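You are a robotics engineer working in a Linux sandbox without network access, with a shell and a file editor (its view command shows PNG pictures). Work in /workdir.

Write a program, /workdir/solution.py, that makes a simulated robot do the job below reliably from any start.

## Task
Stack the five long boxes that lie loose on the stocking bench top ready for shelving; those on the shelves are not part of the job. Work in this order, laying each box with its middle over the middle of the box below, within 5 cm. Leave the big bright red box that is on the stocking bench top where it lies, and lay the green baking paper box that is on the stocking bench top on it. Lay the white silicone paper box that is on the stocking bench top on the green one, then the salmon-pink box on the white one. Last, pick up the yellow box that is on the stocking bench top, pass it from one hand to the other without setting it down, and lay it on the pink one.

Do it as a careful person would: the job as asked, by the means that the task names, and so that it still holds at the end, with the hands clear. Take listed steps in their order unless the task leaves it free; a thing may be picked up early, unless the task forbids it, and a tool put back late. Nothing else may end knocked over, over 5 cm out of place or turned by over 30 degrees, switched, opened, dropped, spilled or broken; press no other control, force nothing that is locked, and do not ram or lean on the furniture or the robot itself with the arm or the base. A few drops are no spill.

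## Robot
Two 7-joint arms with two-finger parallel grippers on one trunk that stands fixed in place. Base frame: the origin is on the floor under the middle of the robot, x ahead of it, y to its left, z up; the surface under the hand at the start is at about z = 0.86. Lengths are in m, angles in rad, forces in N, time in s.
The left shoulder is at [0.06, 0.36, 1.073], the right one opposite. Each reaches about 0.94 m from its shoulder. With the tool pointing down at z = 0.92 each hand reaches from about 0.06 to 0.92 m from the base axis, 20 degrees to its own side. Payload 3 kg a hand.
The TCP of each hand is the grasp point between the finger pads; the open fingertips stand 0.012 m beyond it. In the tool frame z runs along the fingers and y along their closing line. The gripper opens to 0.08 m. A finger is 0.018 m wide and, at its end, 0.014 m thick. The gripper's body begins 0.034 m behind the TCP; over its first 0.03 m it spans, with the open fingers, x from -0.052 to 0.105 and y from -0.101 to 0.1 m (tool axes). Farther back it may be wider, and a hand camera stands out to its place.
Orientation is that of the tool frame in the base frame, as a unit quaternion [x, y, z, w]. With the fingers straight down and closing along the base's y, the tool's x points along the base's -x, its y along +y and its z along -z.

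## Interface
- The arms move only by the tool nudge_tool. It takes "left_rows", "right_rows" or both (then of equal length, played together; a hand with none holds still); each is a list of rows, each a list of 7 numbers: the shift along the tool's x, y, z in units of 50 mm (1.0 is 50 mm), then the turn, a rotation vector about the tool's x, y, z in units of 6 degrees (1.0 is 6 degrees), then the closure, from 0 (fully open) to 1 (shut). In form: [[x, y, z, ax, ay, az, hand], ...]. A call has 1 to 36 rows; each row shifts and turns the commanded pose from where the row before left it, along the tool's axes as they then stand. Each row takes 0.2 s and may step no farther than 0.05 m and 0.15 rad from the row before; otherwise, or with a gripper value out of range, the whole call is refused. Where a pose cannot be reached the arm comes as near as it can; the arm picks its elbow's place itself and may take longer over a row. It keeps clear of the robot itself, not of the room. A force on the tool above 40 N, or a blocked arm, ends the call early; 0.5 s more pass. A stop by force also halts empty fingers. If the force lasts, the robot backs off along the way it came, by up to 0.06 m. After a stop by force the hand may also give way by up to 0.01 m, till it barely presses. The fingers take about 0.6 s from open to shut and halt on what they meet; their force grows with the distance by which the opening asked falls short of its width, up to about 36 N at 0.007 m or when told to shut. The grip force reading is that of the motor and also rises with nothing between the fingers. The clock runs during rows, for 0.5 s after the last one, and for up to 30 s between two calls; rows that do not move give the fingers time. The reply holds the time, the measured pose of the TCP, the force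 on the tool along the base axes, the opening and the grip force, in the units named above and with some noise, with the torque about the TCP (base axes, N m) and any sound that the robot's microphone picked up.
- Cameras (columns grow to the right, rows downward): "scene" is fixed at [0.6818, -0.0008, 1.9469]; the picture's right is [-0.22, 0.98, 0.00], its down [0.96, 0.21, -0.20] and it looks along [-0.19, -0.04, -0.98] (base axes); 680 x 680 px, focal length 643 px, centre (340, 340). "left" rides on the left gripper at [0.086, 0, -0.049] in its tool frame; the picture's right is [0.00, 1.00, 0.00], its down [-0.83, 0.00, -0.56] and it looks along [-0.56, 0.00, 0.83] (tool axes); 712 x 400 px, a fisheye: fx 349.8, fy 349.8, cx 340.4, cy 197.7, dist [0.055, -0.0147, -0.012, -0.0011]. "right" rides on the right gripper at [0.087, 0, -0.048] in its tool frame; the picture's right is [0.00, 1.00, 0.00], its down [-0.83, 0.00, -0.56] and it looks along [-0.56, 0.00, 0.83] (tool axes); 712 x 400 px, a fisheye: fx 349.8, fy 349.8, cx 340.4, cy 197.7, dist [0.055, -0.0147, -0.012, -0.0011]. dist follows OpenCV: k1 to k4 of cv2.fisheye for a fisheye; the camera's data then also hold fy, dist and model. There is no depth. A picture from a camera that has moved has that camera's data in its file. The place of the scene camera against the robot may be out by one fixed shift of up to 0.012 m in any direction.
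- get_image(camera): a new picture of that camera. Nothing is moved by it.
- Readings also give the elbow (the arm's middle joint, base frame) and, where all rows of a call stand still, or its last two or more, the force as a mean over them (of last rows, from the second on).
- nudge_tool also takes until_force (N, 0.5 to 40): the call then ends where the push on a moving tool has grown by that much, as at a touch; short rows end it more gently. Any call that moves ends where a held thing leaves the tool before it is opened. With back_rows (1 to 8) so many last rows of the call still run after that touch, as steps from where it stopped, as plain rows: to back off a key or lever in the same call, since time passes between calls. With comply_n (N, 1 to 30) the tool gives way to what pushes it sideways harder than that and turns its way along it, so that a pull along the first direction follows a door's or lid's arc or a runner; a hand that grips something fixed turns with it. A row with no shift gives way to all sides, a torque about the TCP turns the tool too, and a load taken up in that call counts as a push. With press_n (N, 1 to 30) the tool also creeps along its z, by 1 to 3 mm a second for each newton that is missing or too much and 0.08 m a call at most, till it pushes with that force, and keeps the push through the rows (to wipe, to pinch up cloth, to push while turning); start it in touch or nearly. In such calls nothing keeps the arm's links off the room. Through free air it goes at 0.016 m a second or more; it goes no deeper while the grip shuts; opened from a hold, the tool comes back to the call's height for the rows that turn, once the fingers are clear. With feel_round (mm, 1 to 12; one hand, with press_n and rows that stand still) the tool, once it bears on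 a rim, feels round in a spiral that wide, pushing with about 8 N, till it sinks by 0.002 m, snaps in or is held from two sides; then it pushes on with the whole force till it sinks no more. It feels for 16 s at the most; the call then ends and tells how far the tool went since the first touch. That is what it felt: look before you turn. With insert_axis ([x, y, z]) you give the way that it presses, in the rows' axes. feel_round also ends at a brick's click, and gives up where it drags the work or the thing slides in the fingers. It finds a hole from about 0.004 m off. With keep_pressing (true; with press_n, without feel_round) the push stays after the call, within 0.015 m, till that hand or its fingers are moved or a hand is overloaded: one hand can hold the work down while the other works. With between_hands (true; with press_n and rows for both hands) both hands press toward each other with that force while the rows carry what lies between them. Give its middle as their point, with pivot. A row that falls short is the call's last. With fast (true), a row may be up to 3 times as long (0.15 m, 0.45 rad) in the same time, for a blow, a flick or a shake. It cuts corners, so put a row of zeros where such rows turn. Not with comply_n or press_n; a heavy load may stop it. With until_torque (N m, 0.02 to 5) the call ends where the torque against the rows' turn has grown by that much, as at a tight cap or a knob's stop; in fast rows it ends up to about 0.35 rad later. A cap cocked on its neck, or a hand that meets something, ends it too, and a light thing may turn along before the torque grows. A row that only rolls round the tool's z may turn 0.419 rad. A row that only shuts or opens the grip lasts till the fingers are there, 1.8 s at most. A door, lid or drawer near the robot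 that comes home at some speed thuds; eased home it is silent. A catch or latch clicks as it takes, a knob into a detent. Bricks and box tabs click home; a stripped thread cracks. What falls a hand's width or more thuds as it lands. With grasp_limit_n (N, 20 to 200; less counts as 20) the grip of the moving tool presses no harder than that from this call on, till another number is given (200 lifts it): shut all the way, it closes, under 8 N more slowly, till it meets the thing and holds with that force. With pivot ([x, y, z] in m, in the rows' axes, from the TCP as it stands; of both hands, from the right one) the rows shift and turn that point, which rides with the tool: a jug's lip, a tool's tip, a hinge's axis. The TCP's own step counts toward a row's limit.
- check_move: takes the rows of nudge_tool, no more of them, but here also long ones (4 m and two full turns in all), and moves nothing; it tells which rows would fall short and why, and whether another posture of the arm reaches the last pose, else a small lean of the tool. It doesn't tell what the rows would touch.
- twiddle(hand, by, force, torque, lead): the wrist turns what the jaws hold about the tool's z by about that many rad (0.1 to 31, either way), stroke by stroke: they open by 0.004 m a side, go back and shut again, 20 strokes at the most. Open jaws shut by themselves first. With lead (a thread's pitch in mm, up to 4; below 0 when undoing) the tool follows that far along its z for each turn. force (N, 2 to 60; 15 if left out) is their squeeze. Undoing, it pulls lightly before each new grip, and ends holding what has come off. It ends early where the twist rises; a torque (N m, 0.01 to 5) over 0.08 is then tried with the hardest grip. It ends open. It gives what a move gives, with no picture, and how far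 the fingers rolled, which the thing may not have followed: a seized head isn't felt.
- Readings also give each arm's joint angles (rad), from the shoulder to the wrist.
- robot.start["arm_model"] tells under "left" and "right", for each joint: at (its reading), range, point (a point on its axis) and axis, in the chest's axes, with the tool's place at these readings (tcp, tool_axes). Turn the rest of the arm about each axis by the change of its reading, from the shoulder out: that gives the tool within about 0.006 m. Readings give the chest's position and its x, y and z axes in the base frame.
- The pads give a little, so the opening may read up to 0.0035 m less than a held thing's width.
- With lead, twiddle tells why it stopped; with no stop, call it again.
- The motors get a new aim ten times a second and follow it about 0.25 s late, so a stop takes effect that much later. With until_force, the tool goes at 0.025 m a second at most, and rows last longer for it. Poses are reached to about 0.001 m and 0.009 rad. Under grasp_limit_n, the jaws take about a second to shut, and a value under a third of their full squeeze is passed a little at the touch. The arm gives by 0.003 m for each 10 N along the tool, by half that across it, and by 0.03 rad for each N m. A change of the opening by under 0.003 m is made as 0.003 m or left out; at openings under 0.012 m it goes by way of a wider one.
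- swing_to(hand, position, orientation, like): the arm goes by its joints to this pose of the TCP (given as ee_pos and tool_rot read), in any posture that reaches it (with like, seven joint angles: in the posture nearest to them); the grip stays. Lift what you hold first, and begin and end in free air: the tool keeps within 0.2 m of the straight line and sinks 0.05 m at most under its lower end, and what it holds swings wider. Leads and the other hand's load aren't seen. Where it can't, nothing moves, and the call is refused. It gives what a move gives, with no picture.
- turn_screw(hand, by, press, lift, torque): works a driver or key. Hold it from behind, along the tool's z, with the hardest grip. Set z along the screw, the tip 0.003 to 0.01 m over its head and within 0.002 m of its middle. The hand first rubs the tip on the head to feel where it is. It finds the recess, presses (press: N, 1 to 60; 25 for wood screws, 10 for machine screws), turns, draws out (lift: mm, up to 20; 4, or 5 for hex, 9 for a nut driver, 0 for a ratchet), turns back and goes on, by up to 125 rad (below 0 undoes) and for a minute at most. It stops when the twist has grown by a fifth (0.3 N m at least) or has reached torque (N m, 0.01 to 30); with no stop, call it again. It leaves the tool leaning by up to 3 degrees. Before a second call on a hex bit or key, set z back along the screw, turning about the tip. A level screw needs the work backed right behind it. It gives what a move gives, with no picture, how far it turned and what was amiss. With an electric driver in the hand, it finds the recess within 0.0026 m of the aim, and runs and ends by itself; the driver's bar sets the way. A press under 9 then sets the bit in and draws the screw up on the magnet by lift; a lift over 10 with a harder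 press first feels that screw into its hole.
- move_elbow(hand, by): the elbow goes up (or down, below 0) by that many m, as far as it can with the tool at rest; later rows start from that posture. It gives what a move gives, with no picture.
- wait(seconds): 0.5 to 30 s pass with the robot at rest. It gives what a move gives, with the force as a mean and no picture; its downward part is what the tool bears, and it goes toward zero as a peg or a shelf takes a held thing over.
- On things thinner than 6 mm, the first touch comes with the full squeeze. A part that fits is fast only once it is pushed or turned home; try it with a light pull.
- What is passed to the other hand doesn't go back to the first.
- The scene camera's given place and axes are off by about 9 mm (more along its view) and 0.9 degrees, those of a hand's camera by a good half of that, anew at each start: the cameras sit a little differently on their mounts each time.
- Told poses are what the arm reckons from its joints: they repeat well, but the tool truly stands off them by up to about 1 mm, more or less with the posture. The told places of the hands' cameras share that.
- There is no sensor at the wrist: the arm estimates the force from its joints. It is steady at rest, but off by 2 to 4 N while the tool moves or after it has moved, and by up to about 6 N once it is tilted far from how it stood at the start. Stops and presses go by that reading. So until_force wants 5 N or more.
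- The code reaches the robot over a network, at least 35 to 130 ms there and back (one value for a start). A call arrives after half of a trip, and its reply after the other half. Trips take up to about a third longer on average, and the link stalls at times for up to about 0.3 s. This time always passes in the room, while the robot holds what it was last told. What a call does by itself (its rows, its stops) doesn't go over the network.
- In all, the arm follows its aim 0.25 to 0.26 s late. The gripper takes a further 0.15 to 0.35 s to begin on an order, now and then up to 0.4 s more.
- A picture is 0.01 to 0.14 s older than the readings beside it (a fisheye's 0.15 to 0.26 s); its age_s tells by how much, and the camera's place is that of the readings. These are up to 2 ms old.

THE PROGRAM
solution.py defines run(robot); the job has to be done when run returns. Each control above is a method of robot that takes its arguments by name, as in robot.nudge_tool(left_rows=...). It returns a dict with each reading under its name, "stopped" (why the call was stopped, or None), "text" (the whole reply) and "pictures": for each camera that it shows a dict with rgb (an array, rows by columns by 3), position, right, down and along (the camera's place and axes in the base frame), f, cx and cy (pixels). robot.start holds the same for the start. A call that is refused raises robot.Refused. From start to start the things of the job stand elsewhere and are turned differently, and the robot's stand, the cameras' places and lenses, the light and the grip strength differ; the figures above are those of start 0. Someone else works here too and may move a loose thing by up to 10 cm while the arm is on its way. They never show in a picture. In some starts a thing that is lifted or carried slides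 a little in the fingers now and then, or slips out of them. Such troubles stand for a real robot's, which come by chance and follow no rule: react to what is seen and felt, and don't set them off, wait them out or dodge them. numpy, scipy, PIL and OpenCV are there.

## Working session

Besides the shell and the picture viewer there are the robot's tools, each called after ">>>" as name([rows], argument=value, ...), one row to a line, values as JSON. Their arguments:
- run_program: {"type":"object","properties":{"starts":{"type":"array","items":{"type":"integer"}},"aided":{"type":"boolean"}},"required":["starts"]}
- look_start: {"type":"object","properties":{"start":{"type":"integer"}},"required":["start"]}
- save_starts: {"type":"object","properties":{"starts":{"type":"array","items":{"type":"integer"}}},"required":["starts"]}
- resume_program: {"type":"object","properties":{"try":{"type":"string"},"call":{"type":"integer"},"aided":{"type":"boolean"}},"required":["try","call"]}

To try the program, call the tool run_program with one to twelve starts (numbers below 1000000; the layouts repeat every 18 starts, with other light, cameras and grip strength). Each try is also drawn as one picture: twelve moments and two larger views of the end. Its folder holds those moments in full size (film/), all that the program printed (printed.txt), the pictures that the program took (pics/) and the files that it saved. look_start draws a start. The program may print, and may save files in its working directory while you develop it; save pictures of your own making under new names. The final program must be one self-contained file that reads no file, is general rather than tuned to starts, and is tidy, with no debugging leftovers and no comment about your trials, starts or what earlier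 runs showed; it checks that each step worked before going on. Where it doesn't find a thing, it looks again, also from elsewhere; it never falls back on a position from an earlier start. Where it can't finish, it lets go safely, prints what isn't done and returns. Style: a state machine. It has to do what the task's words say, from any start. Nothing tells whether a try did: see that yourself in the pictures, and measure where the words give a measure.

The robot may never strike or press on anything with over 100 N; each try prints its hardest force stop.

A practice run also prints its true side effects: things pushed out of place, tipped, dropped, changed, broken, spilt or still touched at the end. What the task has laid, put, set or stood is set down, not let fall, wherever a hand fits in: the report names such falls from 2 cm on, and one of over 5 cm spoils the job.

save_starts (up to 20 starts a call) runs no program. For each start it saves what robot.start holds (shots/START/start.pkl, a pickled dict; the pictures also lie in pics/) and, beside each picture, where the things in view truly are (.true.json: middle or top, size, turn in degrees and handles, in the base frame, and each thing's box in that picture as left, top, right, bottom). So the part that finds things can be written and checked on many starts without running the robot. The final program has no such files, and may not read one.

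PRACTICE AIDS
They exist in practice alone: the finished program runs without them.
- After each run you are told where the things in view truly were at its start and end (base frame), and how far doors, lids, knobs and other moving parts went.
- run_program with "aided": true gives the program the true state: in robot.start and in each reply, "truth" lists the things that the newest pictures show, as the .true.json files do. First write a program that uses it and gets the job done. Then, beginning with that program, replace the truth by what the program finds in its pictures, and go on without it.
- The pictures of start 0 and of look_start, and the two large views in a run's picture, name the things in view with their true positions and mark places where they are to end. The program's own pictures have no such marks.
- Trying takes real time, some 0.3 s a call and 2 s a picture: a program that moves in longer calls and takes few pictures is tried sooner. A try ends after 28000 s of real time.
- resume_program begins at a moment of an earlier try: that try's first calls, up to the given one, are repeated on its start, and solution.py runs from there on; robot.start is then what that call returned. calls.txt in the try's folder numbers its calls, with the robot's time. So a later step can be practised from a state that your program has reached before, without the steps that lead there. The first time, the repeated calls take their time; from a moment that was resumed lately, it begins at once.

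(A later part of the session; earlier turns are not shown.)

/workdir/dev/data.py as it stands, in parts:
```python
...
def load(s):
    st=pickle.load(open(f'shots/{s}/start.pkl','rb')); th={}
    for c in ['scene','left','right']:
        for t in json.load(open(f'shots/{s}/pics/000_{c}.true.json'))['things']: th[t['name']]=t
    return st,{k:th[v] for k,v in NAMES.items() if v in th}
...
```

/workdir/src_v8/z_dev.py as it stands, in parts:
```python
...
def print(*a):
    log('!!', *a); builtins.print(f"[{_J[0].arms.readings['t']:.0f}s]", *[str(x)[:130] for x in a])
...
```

>>> run_program(starts=[940014,940015,940016,940017,940018,940019,940020,940021,940022])

```text
start 940014: the program ran to its end; ended at 317 s after 183 calls; force stops 0; side effects: none; picture: runs/094_start940014/film.png
truly, at the start (base frame, m): baking paper box middle [0.465, -0.147, 0.889], turned -93.0 degrees; zip bag box middle [0.67, -0.251, 0.891], turned 78.0 degrees; silicone paper box middle [0.832, -0.12, 0.885], turned -97.0 degrees; kitchen foil box middle [0.755, 0.23, 0.888], turned -90.0 degrees; cling film box middle [0.525, 0.251, 0.885], turned 77.0 degrees; front carton flap middle [0.894, 0.205, 1.007], turned to 128.0 degrees (shut 0.0, open 150.0); delivery note middle [0.71, 0.42, 0.86], turned -94.0 degrees; rubber stamp middle [0.83, 0.415, 0.899], turned -82.0 degrees; handle bag roll middle [0.952, 0.207, 0.89], turned -90.0 degrees; handle bag roll middle [0.979, 0.207, 0.935], turned -90.0 degrees; ink pad middle [0.52, 0.55, 0.868], turned -90.0 degrees
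truly, at the end (base frame, m): baking paper box middle [0.671, -0.251, 0.95], turned -101.0 degrees; zip bag box middle [0.67, -0.251, 0.891], turned 79.0 degrees; silicone paper box middle [0.672, -0.25, 1.004], turned -101.0 degrees; kitchen foil box middle [0.673, -0.25, 1.057], turned -101.0 degrees; cling film box middle [0.673, -0.248, 1.109], turned 79.0 degrees; ink pad middle [0.52, 0.55, 0.868], turned -90.0 degrees; sponge middle [0.52, 0.7, 0.876]
truly, parts that move: front carton flap turns from 0 (shut) to 150 (open) degrees: 128 at the start, 128 to 128.1 on the way, 128.1 at the end; right carton flap turns from 0 (shut) to 150 (open) degrees: 112 at the start, 112 to 112 on the way, 112 at the end; right cupboard door turns from 0 (shut) to 105 (open) degrees: 0 at the start, 0 to 0 on the way, 0 at the end; left carton flap turns from 0 (shut) to 150 (open) degrees: 108 at the start, 108 to 108 on the way, 108 at the end; clear key slides from 0 (shut) to 4 (open) mm: -0 at the start, -0 to -0 on the way, -0 at the end; print key slides from 0 (shut) to 4 (open) mm: -0 at the start, -0 to -0 on the way, -0 at the end
Setback in aim: the right hand did not get there: stopped in row 22 (right hand): the held thing left the tool; the commanded pose is now the measured one
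Setback in aim: the right hand did not get there: stopped in row 4 (right hand): the held thing left the tool; the commanded pose is now the measured one
The five boxes are stacked.

start 940015: the program ran to its end; ended at 225 s after 131 calls; force stops 0; side effects: none; picture: runs/094_start940015/film.png
truly, at the start (base frame, m): baking paper box middle [0.413, -0.263, 0.889], turned -94.0 degrees; zip bag box middle [0.566, -0.36, 0.891], turned 94.0 degrees; silicone paper box middle [0.709, -0.268, 0.885], turned -87.0 degrees; kitchen foil box middle [0.705, 0.18, 0.888], turned -90.0 degrees; cling film box middle [0.467, 0.108, 0.885], turned 6.0 degrees; front carton flap middle [0.844, 0.155, 1.007], turned to 128.0 degrees (shut 0.0, open 150.0); delivery note middle [0.66, 0.37, 0.86], turned -94.0 degrees; rubber stamp middle [0.78, 0.365, 0.899], turned -82.0 degrees; handle bag roll middle [0.902, 0.157, 0.89], turned -90.0 degrees; handle bag roll middle [0.929, 0.157, 0.935], turned -90.0 degrees; right carton flap middle [0.955, -0.019, 1.01], turned to 112.0 degrees (shut 0.0, open 150.0)
truly, at the end (base frame, m): baking paper box middle [0.567, -0.36, 0.95], turned -86.0 degrees; zip bag box middle [0.566, -0.36, 0.891], turned 94.0 degrees; silicone paper box middle [0.566, -0.361, 1.004], turned -86.0 degrees; kitchen foil box middle [0.567, -0.349, 1.056], turned -86.0 degrees; cling film box middle [0.565, -0.348, 1.109], turned 94.0 degrees; sponge middle [0.47, 0.65, 0.876]; ink pad middle [0.47, 0.5, 0.868], turned -90.0 degrees
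truly, parts that move: front carton flap turns from 0 (shut) to 150 (open) degrees: 128 at the start, 128 to 128 on the way, 128 at the end; right carton flap turns from 0 (shut) to 150 (open) degrees: 112 at the start, 112 to 112 on the way, 112 at the end; left carton flap turns from 0 (shut) to 150 (open) degrees: 108 at the start, 108 to 108 on the way, 108 at the end; clear key slides from 0 (shut) to 4 (open) mm: -0 at the start, -0 to -0 on the way, -0 at the end; back carton flap turns from 0 (shut) to 150 (open) degrees: 102 at the start, 102 to 102 on the way, 102 at the end; station power switch turns from -12 (shut) to 12 (open) degrees: 12 at the start, 12 to 12 on the way, 12 at the end
The five boxes are stacked.

start 940016: the program ran to its end; ended at 205 s after 108 calls; force stops 0; side effects: none; picture: runs/094_start940016/film.png
truly, at the start (base frame, m): baking paper box middle [0.528, 0.048, 0.889], turned 3.0 degrees; zip bag box middle [0.591, -0.198, 0.891], turned 102.0 degrees; silicone paper box middle [0.78, -0.118, 0.885], turned -88.0 degrees; kitchen foil box middle [0.705, 0.28, 0.888], turned -90.0 degrees; cling film box middle [0.509, 0.205, 0.885], turned -29.0 degrees; front carton flap middle [0.844, 0.255, 1.007], turned to 128.0 degrees (shut 0.0, open 150.0); delivery note middle [0.66, 0.47, 0.86], turned -94.0 degrees; rubber stamp middle [0.78, 0.465, 0.899], turned -82.0 degrees; handle bag roll middle [0.929, 0.257, 0.935], turned -90.0 degrees; handle bag roll middle [0.902, 0.257, 0.89], turned -90.0 degrees; left carton flap middle [0.955, 0.426, 1.011], turned to 108.0 degrees (shut 0.0, open 150.0); ink pad middle [0.47, 0.6, 0.868], turned -90.0 degrees; clear key middle [0.843, 0.554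, 0.901], slid to -0.0 (shut 0.0, open 0.004); open carton middle [0.955, 0.255, 0.916], turned -90.0 degrees
truly, at the end (base frame, m): baking paper box middle [0.593, -0.198, 0.95], turned -78.0 degrees; zip bag box middle [0.591, -0.198, 0.891], turned 102.0 degrees; silicone paper box middle [0.595, -0.201, 1.004], turned -78.0 degrees; kitchen foil box middle [0.598, -0.198, 1.057], turned -78.0 degrees; cling film box middle [0.597, -0.194, 1.109], turned -78.0 degrees; ink pad middle [0.47, 0.6, 0.868], turned -90.0 degrees; sponge middle [0.47, 0.75, 0.876]
truly, parts that move: front carton flap turns from 0 (shut) to 150 (open) degrees: 128 at the start, 128 to 128 on the way, 128 at the end; left carton flap turns from 0 (shut) to 150 (open) degrees: 108 at the start, 108 to 108 on the way, 108 at the end; clear key slides from 0 (shut) to 4 (open) mm: -0 at the start, -0 to -0 on the way, -0 at the end; right carton flap turns from 0 (shut) to 150 (open) degrees: 112 at the start, 112 to 112 on the way, 112 at the end; back carton flap turns from 0 (shut) to 150 (open) degrees: 102 at the start, 102 to 102 on the way, 102 at the end; print key slides from 0 (shut) to 4 (open) mm: -0 at the start, -0 to -0 on the way, -0 at the end
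The five boxes are stacked.

start 940017: the program ran to its end; ended at 254 s after 151 calls; force stops 0; side effects: none; picture: runs/094_start940017/film.png
truly, at the start (base frame, m): baking paper box middle [0.487, -0.232, 0.889], turned -66.0 degrees; zip bag box middle [0.684, -0.181, 0.891], turned 88.0 degrees; silicone paper box middle [0.79, -0.2, 0.885], turned -90.0 degrees; kitchen foil box middle [0.755, 0.18, 0.888], turned -90.0 degrees; cling film box middle [0.499, 0.217, 0.885], turned 107.0 degrees; front carton flap middle [0.894, 0.155, 1.007], turned to 128.0 degrees (shut 0.0, open 150.0); delivery note middle [0.71, 0.37, 0.86], turned -94.0 degrees
truly, at the end (base frame, m): baking paper box middle [0.685, -0.181, 0.95], turned -92.0 degrees; zip bag box middle [0.684, -0.181, 0.891], turned 88.0 degrees; silicone paper box middle [0.686, -0.18, 1.004], turned -93.0 degrees; kitchen foil box middle [0.687, -0.18, 1.056], turned -93.0 degrees; cling film box middle [0.686, -0.18, 1.109], turned 87.0 degrees; sponge middle [0.52, 0.65, 0.876]; ink pad middle [0.52, 0.5, 0.868], turned -90.0 degrees
truly, parts that move: front carton flap turns from 0 (shut) to 150 (open) degrees: 128 at the start, 128 to 128 on the way, 128 at the end; right carton flap turns from 0 (shut) to 150 (open) degrees: 112 at the start, 112 to 112 on the way, 112 at the end; right cupboard door turns from 0 (shut) to 105 (open) degrees: 0 at the start, 0 to 0 on the way, 0 at the end; left carton flap turns from 0 (shut) to 150 (open) degrees: 108 at the start, 108 to 108 on the way, 108 at the end; clear key slides from 0 (shut) to 4 (open) mm: -0 at the start, -0 to -0 on the way, -0 at the end; back carton flap turns from 0 (shut)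 to 150 (open) degrees: 102 at the start, 102 to 102 on the way, 102 at the end; station power switch turns from -12 (shut) to 12 (open) degrees: 12 at the start, 12 to 12 on the way, 12 at the end
The five boxes are stacked.

start 940018: the program ran to its end; ended at 257 s after 143 calls; force stops 0; side effects: none; picture: runs/094_start940018/film.png
truly, at the start (base frame, m): baking paper box middle [0.506, -0.39, 0.889], turned -89.0 degrees; zip bag box middle [0.672, -0.485, 0.891], turned 98.0 degrees; silicone paper box middle [0.8, -0.183, 0.885], turned -88.0 degrees; kitchen foil box middle [0.705, 0.08, 0.888], turned -90.0 degrees; cling film box middle [0.413, 0.172, 0.885], turned -95.0 degrees; front carton flap middle [0.844, 0.055, 1.007], turned to 128.0 degrees (shut 0.0, open 150.0); delivery note middle [0.66, 0.27, 0.86], turned -94.0 degrees
truly, at the end (base frame, m): baking paper box middle [0.675, -0.485, 0.951], turned -82.0 degrees; zip bag box middle [0.672, -0.485, 0.891], turned 98.0 degrees; silicone paper box middle [0.676, -0.484, 1.004], turned -82.0 degrees; kitchen foil box middle [0.676, -0.482, 1.057], turned -82.0 degrees; cling film box middle [0.676, -0.48, 1.109], turned -82.0 degrees; sponge middle [0.47, 0.55, 0.876]; ink pad middle [0.47, 0.4, 0.868], turned -90.0 degrees
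truly, parts that move: front carton flap turns from 0 (shut) to 150 (open) degrees: 128 at the start, 128 to 128 on the way, 128 at the end; right carton flap turns from 0 (shut) to 150 (open) degrees: 112 at the start, 112 to 112 on the way, 112 at the end; back carton flap turns from 0 (shut) to 150 (open) degrees: 102 at the start, 102 to 102 on the way, 102 at the end; left carton flap turns from 0 (shut) to 150 (open) degrees: 108 at the start, 108 to 108 on the way, 108 at the end; clear key slides from 0 (shut) to 4 (open) mm: -0 at the start, -0 to -0 on the way, -0 at the end; top bench drawer slides from 0 (shut) to 400 (open) mm: 0 at the start, 0 to 0 on the way, 0 at the end
Setback in lay: the right hand did not get there: stopped in row 9 (right hand): the held thing left the tool; the commanded pose is now the measured one
The five boxes are stacked.

start 940019: the program ran to its end; ended at 182 s after 107 calls; force stops 0; side effects: none; picture: runs/094_start940019/film.png
truly, at the start (base frame, m): baking paper box middle [0.447, -0.324, 0.889], turned 110.0 degrees; zip bag box middle [0.593, -0.29, 0.891], turned -90.0 degrees; silicone paper box middle [0.759, -0.269, 0.885], turned 89.0 degrees; kitchen foil box middle [0.705, 0.08, 0.888], turned -90.0 degrees; cling film box middle [0.498, 0.028, 0.885], turned -40.0 degrees; front carton flap middle [0.844, 0.055, 1.007], turned to 128.0 degrees (shut 0.0, open 150.0); delivery note middle [0.66, 0.27, 0.86], turned -94.0 degrees; rubber stamp middle [0.78, 0.265, 0.899], turned -82.0 degrees; left carton flap middle [0.955, 0.226, 1.011], turned to 108.0 degrees (shut 0.0, open 150.0); ink pad middle [0.47, 0.4, 0.868], turned -90.0 degrees; clear key middle [0.843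, 0.354, 0.901], slid to -0.0 (shut 0.0, open 0.004); open carton middle [0.955, 0.055, 0.916], turned -90.0 degrees; handle bag roll middle [0.981, 0.055, 0.935], turned -90.0 degrees; right carton flap middle [0.955, -0.119, 1.01], turned to 112.0 degrees (shut 0.0, open 150.0)
truly, at the end (base frame, m): baking paper box middle [0.593, -0.289, 0.951], turned 90.0 degrees; zip bag box middle [0.593, -0.29, 0.891], turned -90.0 degrees; silicone paper box middle [0.592, -0.287, 1.004], turned 91.0 degrees; kitchen foil box middle [0.592, -0.289, 1.057], turned -90.0 degrees; cling film box middle [0.592, -0.289, 1.109], turned -89.0 degrees; sponge middle [0.47, 0.55, 0.876]; ink pad middle [0.47, 0.4, 0.868], turned -90.0 degrees
truly, parts that move: front carton flap turns from 0 (shut) to 150 (open) degrees: 128 at the start, 128 to 128 on the way, 128 at the end; left carton flap turns from 0 (shut) to 150 (open) degrees: 108 at the start, 108 to 108 on the way, 108 at the end; clear key slides from 0 (shut) to 4 (open) mm: -0 at the start, -0 to -0 on the way, -0 at the end; right carton flap turns from 0 (shut) to 150 (open) degrees: 112 at the start, 112 to 112 on the way, 112 at the end; back carton flap turns from 0 (shut) to 150 (open) degrees: 102 at the start, 102 to 102 on the way, 102 at the end; station power switch turns from -12 (shut) to 12 (open) degrees: 12 at the start, 12 to 12 on the way, 12 at the end; print key slides from 0 (shut) to 4 (open) mm: -0 at the start, -0 to -0 on the way, -0 at the end
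The five boxes are stacked.

start 940020: the program ran to its end; ended at 243 s after 134 calls; force stops 0; side effects: none; picture: runs/094_start940020/film.png
truly, at the start (base frame, m): baking paper box middle [0.437, -0.3, 0.889], turned 86.0 degrees; zip bag box middle [0.643, -0.29, 0.891], turned -90.0 degrees; silicone paper box middle [0.81, -0.329, 0.885], turned -105.0 degrees; kitchen foil box middle [0.755, 0.08, 0.888], turned -90.0 degrees; cling film box middle [0.531, 0.171, 0.885], turned -73.0 degrees; front carton flap middle [0.894, 0.055, 1.007], turned to 128.0 degrees (shut 0.0, open 150.0); delivery note middle [0.71, 0.27, 0.86], turned -94.0 degrees; rubber stamp middle [0.83, 0.265, 0.899], turned -82.0 degrees
truly, at the end (base frame, m): baking paper box middle [0.644, -0.289, 0.95], turned 90.0 degrees; zip bag box middle [0.643, -0.29, 0.891], turned -90.0 degrees; silicone paper box middle [0.643, -0.29, 1.004], turned -90.0 degrees; kitchen foil box middle [0.643, -0.29, 1.057], turned -90.0 degrees; cling film box middle [0.643, -0.286, 1.109], turned -90.0 degrees; sponge middle [0.52, 0.55, 0.876]; ink pad middle [0.52, 0.4, 0.868], turned -90.0 degrees
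truly, parts that move: front carton flap turns from 0 (shut) to 150 (open) degrees: 128 at the start, 128 to 128.1 on the way, 128.1 at the end; right cupboard door turns from 0 (shut) to 105 (open) degrees: 0 at the start, 0 to 0 on the way, 0 at the end; right carton flap turns from 0 (shut) to 150 (open) degrees: 112 at the start, 112 to 112 on the way, 112 at the end; left carton flap turns from 0 (shut) to 150 (open) degrees: 108 at the start, 108 to 108 on the way, 108 at the end; clear key slides from 0 (shut) to 4 (open) mm: -0 at the start, -0 to -0 on the way, -0 at the end; back carton flap turns from 0 (shut) to 150 (open) degrees: 102 at the start, 102 to 102 on the way, 102 at the end; top bench drawer slides from 0 (shut) to 400 (open) mm: 0 at the start, 0 to 0 on the way, 0 at the end; print key slides from 0 (shut) to 4 (open) mm: -0 at the start, -0 to -0 on the way, -0 at the end
Setback in aim: the right hand did not get there: stopped in row 15 (right hand): the held thing left the tool; the commanded pose is now the measured one
The five boxes are stacked.

start 940021: the program ran to its end; ended at 208 s after 124 calls; force stops 0; side effects: none; picture: runs/094_start940021/film.png
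truly, at the start (base frame, m): baking paper box middle [0.397, -0.354, 0.889], turned -89.0 degrees; zip bag box middle [0.543, -0.29, 0.891], turned -90.0 degrees; silicone paper box middle [0.645, -0.387, 0.885], turned 101.0 degrees; kitchen foil box middle [0.655, 0.08, 0.888], turned -90.0 degrees; cling film box middle [0.444, 0.012, 0.885], turned -178.0 degrees
truly, at the end (base frame, m): baking paper box middle [0.541, -0.29, 0.951], turned -90.0 degrees; zip bag box middle [0.543, -0.29, 0.891], turned -90.0 degrees; silicone paper box middle [0.541, -0.293, 1.004], turned 90.0 degrees; kitchen foil box middle [0.539, -0.293, 1.057], turned -90.0 degrees; cling film box middle [0.538, -0.292, 1.109], turned -90.0 degrees; sponge middle [0.42, 0.55, 0.876]; ink pad middle [0.42, 0.4, 0.868], turned -90.0 degrees; kitchen scale middle [0.655, 0.605, 0.869], turned 0.0 degrees
truly, parts that move: right carton flap turns from 0 (shut) to 150 (open) degrees: 112 at the start, 112 to 112 on the way, 112 at the end; front carton flap turns from 0 (shut) to 150 (open) degrees: 128 at the start, 128 to 128 on the way, 128 at the end; right cupboard door turns from 0 (shut) to 105 (open) degrees: 0 at the start, 0 to 0 on the way, 0 at the end; left carton flap turns from 0 (shut) to 150 (open) degrees: 108 at the start, 108 to 108 on the way, 108 at the end; clear key slides from 0 (shut) to 4 (open) mm: -0 at the start, -0 to -0 on the way, -0 at the end; top bench drawer slides from 0 (shut) to 400 (open) mm: 0 at the start, 0 to 0 on the way, 0 at the end; print key slides from 0 (shut) to 4 (open) mm: -0 at the start, -0 to -0 on the way, -0 at the end
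The five boxes are stacked.

start 940022: the program ran to its end; ended at 190 s after 107 calls; force stops 0; side effects: none; picture: runs/094_start940022/film.png
truly, at the start (base frame, m): baking paper box middle [0.454, -0.048, 0.889], turned -96.0 degrees; zip bag box middle [0.659, -0.098, 0.891], turned -109.0 degrees; silicone paper box middle [0.824, -0.125, 0.885], turned 102.0 degrees; kitchen foil box middle [0.755, 0.28, 0.888], turned -90.0 degrees; cling film box middle [0.477, 0.332, 0.885], turned -69.0 degrees; front carton flap middle [0.894, 0.255, 1.007], turned to 128.0 degrees (shut 0.0, open 150.0); delivery note middle [0.71, 0.47, 0.86], turned -94.0 degrees; rubber stamp middle [0.83, 0.465, 0.899], turned -82.0 degrees; handle bag roll middle [0.979, 0.257, 0.935], turned -90.0 degrees; left carton flap middle [1.005, 0.426, 1.011], turned to 108.0 degrees (shut 0.0, open 150.0)
truly, at the end (base frame, m): baking paper box middle [0.66, -0.098, 0.951], turned -109.0 degrees; zip bag box middle [0.659, -0.098, 0.891], turned -109.0 degrees; silicone paper box middle [0.662, -0.097, 1.004], turned 71.0 degrees; kitchen foil box middle [0.662, -0.095, 1.057], turned -109.0 degrees; cling film box middle [0.664, -0.095, 1.109], turned -109.0 degrees; ink pad middle [0.52, 0.6, 0.868], turned -90.0 degrees; sponge middle [0.52, 0.75, 0.876]
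truly, parts that move: front carton flap turns from 0 (shut) to 150 (open) degrees: 128 at the start, 128 to 128 on the way, 128 at the end; left carton flap turns from 0 (shut) to 150 (open) degrees: 108 at the start, 108 to 108 on the way, 108 at the end; right cupboard door turns from 0 (shut) to 105 (open) degrees: 0 at the start, 0 to 0 on the way, 0 at the end; right carton flap turns from 0 (shut) to 150 (open) degrees: 112 at the start, 112 to 112 on the way, 112 at the end; clear key slides from 0 (shut) to 4 (open) mm: -0 at the start, -0 to -0 on the way, -0 at the end; top bench drawer slides from 0 (shut) to 400 (open) mm: 0 at the start, 0 to 0 on the way, 0 at the end; middle bench drawer slides from 0 (shut) to 400 (open) mm: 0 at the start, 0 to 0 on the way, 0 at the end
The five boxes are stacked.
```

>>> run_program(starts=[940023,940024,940025,940026,940027,940028,940029,940030,940031])

```text
start 940023: the program ran to its end; ended at 183 s after 107 calls; force stops 0; side effects: none; picture: runs/095_start940023/film.png
truly, at the start (base frame, m): baking paper box middle [0.434, -0.414, 0.889], turned 84.0 degrees; zip bag box middle [0.551, -0.31, 0.891], turned -94.0 degrees; silicone paper box middle [0.736, -0.342, 0.885], turned -92.0 degrees; kitchen foil box middle [0.755, 0.08, 0.888], turned -90.0 degrees; cling film box middle [0.504, 0.144, 0.885], turned -82.0 degrees; front carton flap middle [0.894, 0.055, 1.007], turned to 128.0 degrees (shut 0.0, open 150.0)
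truly, at the end (base frame, m): baking paper box middle [0.551, -0.307, 0.951], turned 86.0 degrees; zip bag box middle [0.551, -0.31, 0.891], turned -94.0 degrees; silicone paper box middle [0.551, -0.307, 1.004], turned -94.0 degrees; kitchen foil box middle [0.55, -0.311, 1.057], turned -94.0 degrees; cling film box middle [0.55, -0.306, 1.109], turned -94.0 degrees; sponge middle [0.52, 0.55, 0.876]; ink pad middle [0.52, 0.4, 0.868], turned -90.0 degrees
truly, parts that move: front carton flap turns from 0 (shut) to 150 (open) degrees: 128 at the start, 128 to 128 on the way, 128 at the end; right cupboard door turns from 0 (shut) to 105 (open) degrees: 0 at the start, 0 to 0 on the way, 0 at the end; right carton flap turns from 0 (shut) to 150 (open) degrees: 112 at the start, 112 to 112 on the way, 112 at the end; left carton flap turns from 0 (shut) to 150 (open) degrees: 108 at the start, 108 to 108 on the way, 108 at the end; clear key slides from 0 (shut) to 4 (open) mm: -0 at the start, -0 to -0 on the way, -0 at the end; station power switch turns from -12 (shut) to 12 (open) degrees: 12 at the start, 12 to 12 on the way, 12 at the end; top bench drawer slides from 0 (shut) to 400 (open) mm: 0 at the start, 0 to 0 on the way, 0 at the end; print key slides from 0 (shut) to 4 (open) mm: -0 at the start, -0 to -0 on the way, -0 at the end
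The five boxes are stacked.

start 940024: the program ran to its end; ended at 179 s after 107 calls; force stops 0; side effects: none; picture: runs/095_start940024/film.png
truly, at the start (base frame, m): baking paper box middle [0.469, -0.142, 0.889], turned -102.0 degrees; zip bag box middle [0.603, -0.129, 0.891], turned -91.0 degrees; silicone paper box middle [0.782, -0.199, 0.885], turned 78.0 degrees; kitchen foil box middle [0.755, 0.23, 0.888], turned -90.0 degrees; cling film box middle [0.518, 0.291, 0.885], turned 45.0 degrees; delivery note middle [0.71, 0.42, 0.86], turned -94.0 degrees; front carton flap middle [0.894, 0.205, 1.007], turned to 128.0 degrees (shut 0.0, open 150.0); ink pad middle [0.52, 0.55, 0.868], turned -90.0 degrees; rubber stamp middle [0.83, 0.415, 0.899], turned -82.0 degrees
truly, at the end (base frame, m): baking paper box middle [0.604, -0.129, 0.951], turned -92.0 degrees; zip bag box middle [0.603, -0.129, 0.891], turned -91.0 degrees; silicone paper box middle [0.604, -0.13, 1.004], turned 88.0 degrees; kitchen foil box middle [0.608, -0.132, 1.057], turned -93.0 degrees; cling film box middle [0.609, -0.132, 1.109], turned 88.0 degrees; ink pad middle [0.52, 0.55, 0.868], turned -90.0 degrees; sponge middle [0.52, 0.7, 0.876]
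truly, parts that move: front carton flap turns from 0 (shut) to 150 (open) degrees: 128 at the start, 128 to 128 on the way, 128 at the end; right cupboard door turns from 0 (shut) to 105 (open) degrees: 0 at the start, 0 to 0 on the way, 0 at the end; right carton flap turns from 0 (shut) to 150 (open) degrees: 112 at the start, 112 to 112 on the way, 112 at the end; left carton flap turns from 0 (shut) to 150 (open) degrees: 108 at the start, 108 to 108 on the way, 108 at the end; clear key slides from 0 (shut) to 4 (open) mm: -0 at the start, -0 to -0 on the way, -0 at the end; back carton flap turns from 0 (shut) to 150 (open) degrees: 102 at the start, 102 to 102 on the way, 102 at the end; station power switch turns from -12 (shut) to 12 (open) degrees: 12 at the start, 12 to 12 on the way, 12 at the end; print key slides from 0 (shut) to 4 (open) mm: -0 at the start, -0 to -0 on the way, -0 at the end
The five boxes are stacked.

start 940025: the program ran to its end; ended at 218 s after 127 calls; force stops 0; side effects: none; picture: runs/095_start940025/film.png
truly, at the start (base frame, m): baking paper box middle [0.364, -0.094, 0.889], turned 102.0 degrees; zip bag box middle [0.543, -0.09, 0.891], turned -90.0 degrees; silicone paper box middle [0.697, -0.067, 0.885], turned -95.0 degrees; kitchen foil box middle [0.655, 0.28, 0.888], turned -90.0 degrees; cling film box middle [0.464, 0.343, 0.885], turned -72.0 degrees; front carton flap middle [0.794, 0.255, 1.007], turned to 128.0 degrees (shut 0.0, open 150.0); small bag roll middle [0.91, -0.385, 0.886], turned 1.0 degrees; delivery note middle [0.61, 0.47, 0.86], turned -94.0 degrees; display tray middle [0.915, -0.15, 0.88], turned -89.0 degrees; small bag roll middle [0.91, -0.475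, 0.886], turned -2.0 degrees; rubber stamp middle [0.73, 0.465, 0.899], turned -82.0 degrees; handle bag roll middle [0.879, 0.257, 0.935], turned -90.0 degrees; handle bag roll middle [0.852, 0.257, 0.89], turned -90.0 degrees
truly, at the end (base frame, m): baking paper box middle [0.544, -0.089, 0.951], turned 90.0 degrees; zip bag box middle [0.543, -0.09, 0.891], turned -90.0 degrees; silicone paper box middle [0.544, -0.088, 1.004], turned -90.0 degrees; kitchen foil box middle [0.547, -0.087, 1.057], turned -90.0 degrees; cling film box middle [0.548, -0.085, 1.109], turned -91.0 degrees; ink pad middle [0.42, 0.6, 0.868], turned -90.0 degrees; sponge middle [0.42, 0.75, 0.876]; delivery note middle [0.61, 0.47, 0.86], turned -94.0 degrees
truly, parts that move: front carton flap turns from 0 (shut) to 150 (open) degrees: 128 at the start, 128 to 128 on the way, 128 at the end; right carton flap turns from 0 (shut) to 150 (open) degrees: 112 at the start, 112 to 112 on the way, 112 at the end; left carton flap turns from 0 (shut) to 150 (open) degrees: 108 at the start, 108 to 108 on the way, 108 at the end; clear key slides from 0 (shut) to 4 (open) mm: -0 at the start, -0 to -0 on the way, -0 at the end; print key slides from 0 (shut) to 4 (open) mm: -0 at the start, -0 to -0 on the way, -0 at the end; station power switch turns from -12 (shut) to 12 (open) degrees: 12 at the start, 12 to 12 on the way, 12 at the end; kitchen scale tare button slides from 0 (shut) to 2 (open) mm: -0 at the start, -0 to -0 on the way, -0 at the end
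Setback in pass: the left hand did not get there: stopped in row 6 (left hand): the held thing left the tool; the commanded pose is now the measured one
The five boxes are stacked.

start 940026: the program ran to its end; ended at 176 s after 107 calls; force stops 0; side effects: none; picture: runs/095_start940026/film.png
truly, at the start (base frame, m): baking paper box middle [0.407, -0.368, 0.889], turned 73.0 degrees; zip bag box middle [0.543, -0.29, 0.891], turned -90.0 degrees; silicone paper box middle [0.726, -0.367, 0.885], turned -85.0 degrees; kitchen foil box middle [0.655, 0.08, 0.888], turned -90.0 degrees; cling film box middle [0.434, 0.182, 0.885], turned 48.0 degrees; front carton flap middle [0.794, 0.055, 1.007], turned to 128.0 degrees (shut 0.0, open 150.0); delivery note middle [0.61, 0.27, 0.86], turned -94.0 degrees
truly, at the end (base frame, m): baking paper box middle [0.545, -0.289, 0.95], turned 90.0 degrees; zip bag box middle [0.543, -0.29, 0.891], turned -90.0 degrees; silicone paper box middle [0.546, -0.289, 1.004], turned -90.0 degrees; kitchen foil box middle [0.547, -0.289, 1.057], turned -91.0 degrees; cling film box middle [0.549, -0.29, 1.109], turned 90.0 degrees; sponge middle [0.42, 0.55, 0.876]; ink pad middle [0.42, 0.4, 0.868], turned -90.0 degrees; kitchen scale middle [0.655, 0.605, 0.869], turned 0.0 degrees
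truly, parts that move: front carton flap turns from 0 (shut) to 150 (open) degrees: 128 at the start, 128 to 128 on the way, 128 at the end; right carton flap turns from 0 (shut) to 150 (open) degrees: 112 at the start, 112 to 112 on the way, 112 at the end; left carton flap turns from 0 (shut) to 150 (open) degrees: 108 at the start, 108 to 108 on the way, 108 at the end; clear key slides from 0 (shut) to 4 (open) mm: -0 at the start, -0 to -0 on the way, -0 at the end; print key slides from 0 (shut) to 4 (open) mm: -0 at the start, -0 to -0 on the way, -0 at the end; kitchen scale tare button slides from 0 (shut) to 2 (open) mm: -0 at the start, -0 to -0 on the way, -0 at the end; station power switch turns from -12 (shut) to 12 (open) degrees: 12 at the start, 12 to 12 on the way, 12 at the end
The five boxes are stacked.

start 940027: the program ran to its end; ended at 187 s after 107 calls; force stops 0; side effects: none; picture: runs/095_start940027/film.png
truly, at the start (base frame, m): baking paper box middle [0.51, -0.288, 0.889], turned -71.0 degrees; zip bag box middle [0.643, -0.14, 0.891], turned -90.0 degrees; silicone paper box middle [0.802, -0.197, 0.885], turned -117.0 degrees; kitchen foil box middle [0.755, 0.23, 0.888], turned -90.0 degrees; cling film box middle [0.59, 0.307, 0.885], turned -77.0 degrees; front carton flap middle [0.894, 0.205, 1.007], turned to 128.0 degrees (shut 0.0, open 150.0); delivery note middle [0.71, 0.42, 0.86], turned -94.0 degrees; right carton flap middle [1.005, 0.031, 1.01], turned to 112.0 degrees (shut 0.0, open 150.0)
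truly, at the end (base frame, m): baking paper box middle [0.643, -0.14, 0.951], turned -90.0 degrees; zip bag box middle [0.643, -0.14, 0.891], turned -90.0 degrees; silicone paper box middle [0.644, -0.14, 1.004], turned -89.0 degrees; kitchen foil box middle [0.643, -0.138, 1.057], turned -89.0 degrees; cling film box middle [0.642, -0.136, 1.109], turned -89.0 degrees; ink pad middle [0.52, 0.55, 0.868], turned -90.0 degrees
truly, parts that move: front carton flap turns from 0 (shut) to 150 (open) degrees: 128 at the start, 128 to 128 on the way, 128 at the end; right carton flap turns from 0 (shut) to 150 (open) degrees: 112 at the start, 112 to 112 on the way, 112 at the end; right cupboard door turns from 0 (shut) to 105 (open) degrees: 0 at the start, 0 to 0 on the way, 0 at the end; left carton flap turns from 0 (shut) to 150 (open) degrees: 108 at the start, 108 to 108 on the way, 108 at the end; clear key slides from 0 (shut) to 4 (open) mm: -0 at the start, -0 to -0 on the way, -0 at the end; station power switch turns from -12 (shut) to 12 (open) degrees: 12 at the start, 12 to 12 on the way, 12 at the end; print key slides from 0 (shut) to 4 (open) mm: -0 at the start, -0 to -0 on the way, -0 at the end
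The five boxes are stacked.

start 940028: the program ran to its end; ended at 389 s after 212 calls; force stops 0; side effects: none; picture: runs/095_start940028/film.png
truly, at the start (base frame, m): baking paper box middle [0.536, -0.255, 0.889], turned -89.0 degrees; zip bag box middle [0.702, -0.31, 0.891], turned 82.0 degrees; silicone paper box middle [0.862, -0.361, 0.885], turned -84.0 degrees; kitchen foil box middle [0.805, 0.13, 0.888], turned -90.0 degrees; cling film box middle [0.685, 0.194, 0.885], turned 88.0 degrees; front carton flap middle [0.944, 0.105, 1.007], turned to 128.0 degrees (shut 0.0, open 150.0); delivery note middle [0.76, 0.32, 0.86], turned -94.0 degrees
truly, at the end (base frame, m): baking paper box middle [0.702, -0.31, 0.951], turned -98.0 degrees; zip bag box middle [0.702, -0.31, 0.891], turned 82.0 degrees; silicone paper box middle [0.7, -0.31, 1.004], turned -98.0 degrees; kitchen foil box middle [0.697, -0.312, 1.057], turned -98.0 degrees; cling film box middle [0.695, -0.315, 1.109], turned 82.0 degrees; sponge middle [0.57, 0.6, 0.876]; ink pad middle [0.57, 0.45, 0.868], turned -90.0 degrees
truly, parts that move: front carton flap turns from 0 (shut) to 150 (open) degrees: 128 at the start, 128 to 128 on the way, 128 at the end; right cupboard door turns from 0 (shut) to 105 (open) degrees: 0 at the start, 0 to 0 on the way, 0 at the end; right carton flap turns from 0 (shut) to 150 (open) degrees: 112 at the start, 112 to 112 on the way, 112 at the end; left carton flap turns from 0 (shut) to 150 (open) degrees: 108 at the start, 108 to 108 on the way, 108 at the end; clear key slides from 0 (shut) to 4 (open) mm: -0 at the start, -0 to -0 on the way, -0 at the end; back carton flap turns from 0 (shut)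 to 150 (open) degrees: 102 at the start, 102 to 102 on the way, 102 at the end; station power switch turns from -12 (shut) to 12 (open) degrees: 12 at the start, 12 to 12 on the way, 12 at the end; print key slides from 0 (shut) to 4 (open) mm: -0 at the start, -0 to -0 on the way, -0 at the end
Setback in aim: the right hand did not get there: stopped in row 7 (right hand): the held thing left the tool; the commanded pose is now the measured one
Setback in aim: the right hand did not get there: stopped in row 11 (right hand): the held thing left the tool; the commanded pose is now the measured one
Setback in aim: the right hand did not get there: stopped in row 7 (right hand): the held thing left the tool; the commanded pose is now the measured one
Setback in aim: the right hand did not get there: stopped in row 9 (right hand): the held thing left the tool; the commanded pose is now the measured one
The five boxes are stacked.

start 940029: the program ran to its end; ended at 331 s after 177 calls; force stops 0; side effects: none; picture: runs/095_start940029/film.png
truly, at the start (base frame, m): baking paper box middle [0.491, -0.325, 0.889], turned 86.0 degrees; zip bag box middle [0.658, -0.383, 0.891], turned -86.0 degrees; silicone paper box middle [0.749, -0.221, 0.885], turned 93.0 degrees; kitchen foil box middle [0.705, 0.13, 0.888], turned -90.0 degrees; cling film box middle [0.451, 0.153, 0.885], turned -99.0 degrees
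truly, at the end (base frame, m): baking paper box middle [0.659, -0.382, 0.951], turned 94.0 degrees; zip bag box middle [0.658, -0.383, 0.891], turned -86.0 degrees; silicone paper box middle [0.658, -0.38, 1.004], turned 94.0 degrees; kitchen foil box middle [0.658, -0.379, 1.057], turned -86.0 degrees; cling film box middle [0.658, -0.38, 1.109], turned -86.0 degrees; sponge middle [0.47, 0.6, 0.876]; ink pad middle [0.47, 0.45, 0.868], turned -90.0 degrees
truly, parts that move: right carton flap turns from 0 (shut) to 150 (open) degrees: 112 at the start, 112 to 112 on the way, 112 at the end; front carton flap turns from 0 (shut) to 150 (open) degrees: 128 at the start, 128 to 128.1 on the way, 128.1 at the end; back carton flap turns from 0 (shut) to 150 (open) degrees: 102 at the start, 102 to 102 on the way, 102 at the end; top bench drawer slides from 0 (shut) to 400 (open) mm: 0 at the start, 0 to 0 on the way, 0 at the end; right cupboard door turns from 0 (shut) to 105 (open) degrees: 0 at the start, 0 to 0 on the way, 0 at the end; left carton flap turns from 0 (shut) to 150 (open) degrees: 108 at the start, 108 to 108 on the way, 108 at the end; clear key slides from 0 (shut) to 4 (open) mm: -0 at the start, -0 to -0 on the way, -0 at the end; print key slides from 0 (shut) to 4 (open) mm: -0 at the start, -0 to -0 on the way, -0 at the end
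Setback in aim: the right hand did not get there: stopped in row 8 (right hand): the held thing left the tool; the commanded pose is now the measured one
Setback in aim: the right hand did not get there: stopped in row 18 (right hand): the held thing left the tool; the commanded pose is now the measured one
The five boxes are stacked.

start 940030: the program ran to its end; ended at 339 s after 182 calls; force stops 1, the hardest at 40 N; side effects: none; picture: runs/095_start940030/film.png
truly, at the start (base frame, m): baking paper box middle [0.41, -0.116, 0.889], turned -90.0 degrees; zip bag box middle [0.524, -0.139, 0.891], turned 99.0 degrees; silicone paper box middle [0.694, -0.262, 0.885], turned 74.0 degrees; kitchen foil box middle [0.655, 0.23, 0.888], turned -90.0 degrees; cling film box middle [0.445, 0.262, 0.885], turned -63.0 degrees; front carton flap middle [0.794, 0.205, 1.007], turned to 128.0 degrees (shut 0.0, open 150.0); delivery note middle [0.61, 0.42, 0.86], turned -94.0 degrees; display tray middle [0.915, -0.2, 0.88], turned -89.0 degrees; rubber stamp middle [0.73, 0.415, 0.899], turned -82.0 degrees; handle bag roll middle [0.879, 0.207, 0.935], turned -90.0 degrees; handle bag roll middle [0.852, 0.207, 0.89], turned -90.0 degrees; right carton flap middle [0.905, 0.031, 1.01], turned to 112.0 degrees (shut 0.0, open 150.0); small bag roll middle [0.91, -0.435, 0.886], turned 1.0 degrees
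truly, at the end (base frame, m): baking paper box middle [0.527, -0.139, 0.95], turned -81.0 degrees; zip bag box middle [0.524, -0.139, 0.891], turned 99.0 degrees; silicone paper box middle [0.528, -0.135, 1.004], turned 99.0 degrees; kitchen foil box middle [0.53, -0.132, 1.056], turned -81.0 degrees; cling film box middle [0.532, -0.131, 1.109], turned -81.0 degrees; ink pad middle [0.42, 0.55, 0.868], turned -90.0 degrees; sponge middle [0.42, 0.7, 0.876]; delivery note middle [0.612, 0.42, 0.86], turned -94.0 degrees
truly, parts that move: front carton flap turns from 0 (shut) to 150 (open) degrees: 128 at the start, 128 to 128 on the way, 128 at the end; right carton flap turns from 0 (shut) to 150 (open) degrees: 112 at the start, 112 to 112 on the way, 112 at the end; back carton flap turns from 0 (shut) to 150 (open) degrees: 102 at the start, 102 to 102 on the way, 102 at the end; left carton flap turns from 0 (shut) to 150 (open) degrees: 108 at the start, 108 to 108 on the way, 108 at the end; print key slides from 0 (shut) to 4 (open) mm: -0 at the start, -0 to -0 on the way, -0 at the end; clear key slides from 0 (shut) to 4 (open) mm: -0 at the start, -0 to -0 on the way, -0 at the end; station power switch turns from -12 (shut) to 12 (open) degrees: 12 at the start, 12 to 12 on the way, 12 at the end
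Setback in grasp: the left hand did not get there: stopped in row 6 (left hand): the held thing left the tool; the commanded pose is now the measured one
Setback in aim: the right hand did not get there: stopped in row 22 (right hand): the held thing left the tool; the commanded pose is now the measured one
Setback in aim: the right hand did not get there: stopped in row 6 (right hand): the held thing left the tool; the commanded pose is now the measured one
Setback in pull: the yellow box would not be drawn aside: stopped in row 2 (right hand): the force on the tool passed its limit at 40 N (the readings are from after the stop); the commanded pose is now the measured one
The five boxes are stacked.

start 940031: the program ran to its end; ended at 180 s after 107 calls; force stops 0; side effects: none; picture: runs/095_start940031/film.png
truly, at the start (base frame, m): baking paper box middle [0.392, -0.181, 0.889], turned 79.0 degrees; zip bag box middle [0.587, -0.253, 0.891], turned 105.0 degrees; silicone paper box middle [0.74, -0.195, 0.885], turned -78.0 degrees; kitchen foil box middle [0.655, 0.23, 0.888], turned -90.0 degrees; cling film box middle [0.469, 0.269, 0.885], turned -79.0 degrees; front carton flap middle [0.794, 0.205, 1.007], turned to 128.0 degrees (shut 0.0, open 150.0); handle bag roll middle [0.879, 0.207, 0.935], turned -90.0 degrees; handle bag roll middle [0.852, 0.207, 0.89], turned -90.0 degrees; rubber stamp middle [0.73, 0.415, 0.899], turned -82.0 degrees; delivery note middle [0.61, 0.42, 0.86], turned -94.0 degrees; left carton flap middle [0.905, 0.376, 1.011], turned to 108.0 degrees (shut 0.0, open 150.0); right carton flap middle [0.905, 0.031, 1.01], turned to 112.0 degrees (shut 0.0, open 150.0); open carton middle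 [0.905, 0.205, 0.916], turned -90.0 degrees; handle bag roll middle [0.931, 0.205, 0.935], turned -90.0 degrees; back carton flap middle [1.0, 0.205, 1.016], turned to 102.0 degrees (shut 0.0, open 150.0); handle bag roll middle [0.958, 0.203, 0.89], turned -90.0 degrees
truly, at the end (base frame, m): baking paper box middle [0.588, -0.252, 0.951], turned 105.0 degrees; zip bag box middle [0.587, -0.253, 0.891], turned 105.0 degrees; silicone paper box middle [0.587, -0.253, 1.004], turned -75.0 degrees; kitchen foil box middle [0.585, -0.252, 1.057], turned -75.0 degrees; cling film box middle [0.585, -0.251, 1.109], turned -75.0 degrees; ink pad middle [0.42, 0.55, 0.868], turned -90.0 degrees; delivery note middle [0.612, 0.42, 0.86], turned -94.0 degrees
truly, parts that move: front carton flap turns from 0 (shut) to 150 (open) degrees: 128 at the start, 128 to 128 on the way, 128 at the end; left carton flap turns from 0 (shut) to 150 (open) degrees: 108 at the start, 108 to 108 on the way, 108 at the end; right carton flap turns from 0 (shut) to 150 (open) degrees: 112 at the start, 112 to 112 on the way, 112 at the end; back carton flap turns from 0 (shut) to 150 (open) degrees: 102 at the start, 102 to 102 on the way, 102 at the end; clear key slides from 0 (shut) to 4 (open) mm: -0 at the start, -0 to -0 on the way, -0 at the end; station power switch turns from -12 (shut) to 12 (open) degrees: 12 at the start, 12 to 12 on the way, 12 at the end; print key slides from 0 (shut) to 4 (open) mm: -0 at the start, -0 to -0 on the way, -0 at the end
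The five boxes are stacked.
```

```bash
cd /workdir && md5sum solution.py && md5sum runs/09[45]_*/solution.py | cut -c1-32 | uniq -c && grep -c "held thing left" runs/09[45]_*/printed.txt | grep -v ":0" && python3 - <<'E'
import glob,json,cv2,numpy as np
passes,ends=[],[]
for d in sorted(glob.glob('runs/09[45]_*')):
    fs=sorted(glob.glob(d+'/pics/*.png'),key=lambda f:int(f.split('/')[-1].split('_')[0]))
    hand=[f for f in fs if 'scene' not in f and '/000_' not in f]
    cam=lambda f:f.split('_')[-1][:-4]
    J=lambda f:json.load(open(f[:-4]+'.json'))
    # the two looks of a pass: consecutive pictures from the two hands, low over the bench and facing each other
    pairs=[(a,b) for a,b in zip(fs,fs[1:]) if a in hand and b in hand and cam(a)!=cam(b) and max(J(a)['position'][2],J(b)['position'][2])<1.16 and np.linalg.norm(np.subtract(J(a)['position'],J(b)['position']))<0.6]
    print(d[-6:],[(cam(b)+'->'+cam(a)) for a,b in pairs])
    def tile(f,w,h):
        im=cv2.resize(cv2.imread(f),(w,h),interpolation=cv2.INTER_AREA); cv2.putText(im,d[-6:]+' '+cam(f),(4,14),0,0.45,(0,0,0),3); cv2.putText(im,d[-6:]+' '+cam(f),(4,14),0,0.45,(255,255,255),1); return im
    passes.append(np.hstack([tile(f,267,150) for f in pairs[-1]]) if pairs else np.zeros((150,534,3),np.uint8))
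    ends.append(tile([f for f in fs if 'scene' in f][-1],270,270))
cv2.imwrite('dev/final_pass.png',np.vstack([np.hstack(passes[i:i+3]) for i in range(0,18,3)]))
cv2.imwrite('dev/final_ends.png',np.vstack([np.hstack(ends[i:i+6]) for i in range(0,18,6)]))
E
```

```text
40daca86b0f0bb84a092189fc7565a6e  solution.py
     18 40daca86b0f0bb84a092189fc7565a6e
runs/094_start940014/printed.txt:2
runs/094_start940018/printed.txt:1
runs/094_start940020/printed.txt:1
runs/095_start940025/printed.txt:1
runs/095_start940028/printed.txt:4
runs/095_start940029/printed.txt:2
runs/095_start940030/printed.txt:3
940014 ['right->left', 'left->right']
940015 ['right->left', 'right->left', 'left->right']
940016 ['left->right', 'right->left']
940017 ['right->left', 'right->left', 'left->right']
940018 ['right->left', 'left->right']
940019 ['right->left', 'left->right']
940020 ['right->left', 'left->right']
940021 ['right->left', 'left->right']
940022 ['right->left', 'left->right']
940023 ['right->left', 'left->right']
940024 ['right->left', 'left->right']
940025 ['right->left', 'left->right']
940026 ['right->left', 'left->right']
940027 ['right->left', 'left->right']
940028 ['right->left', 'right->left', 'left->right']
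940029 ['left->right', 'right->left', 'right->left', 'left->right']
940030 ['right->left', 'left->right']
940031 ['right->left', 'left->right']
```

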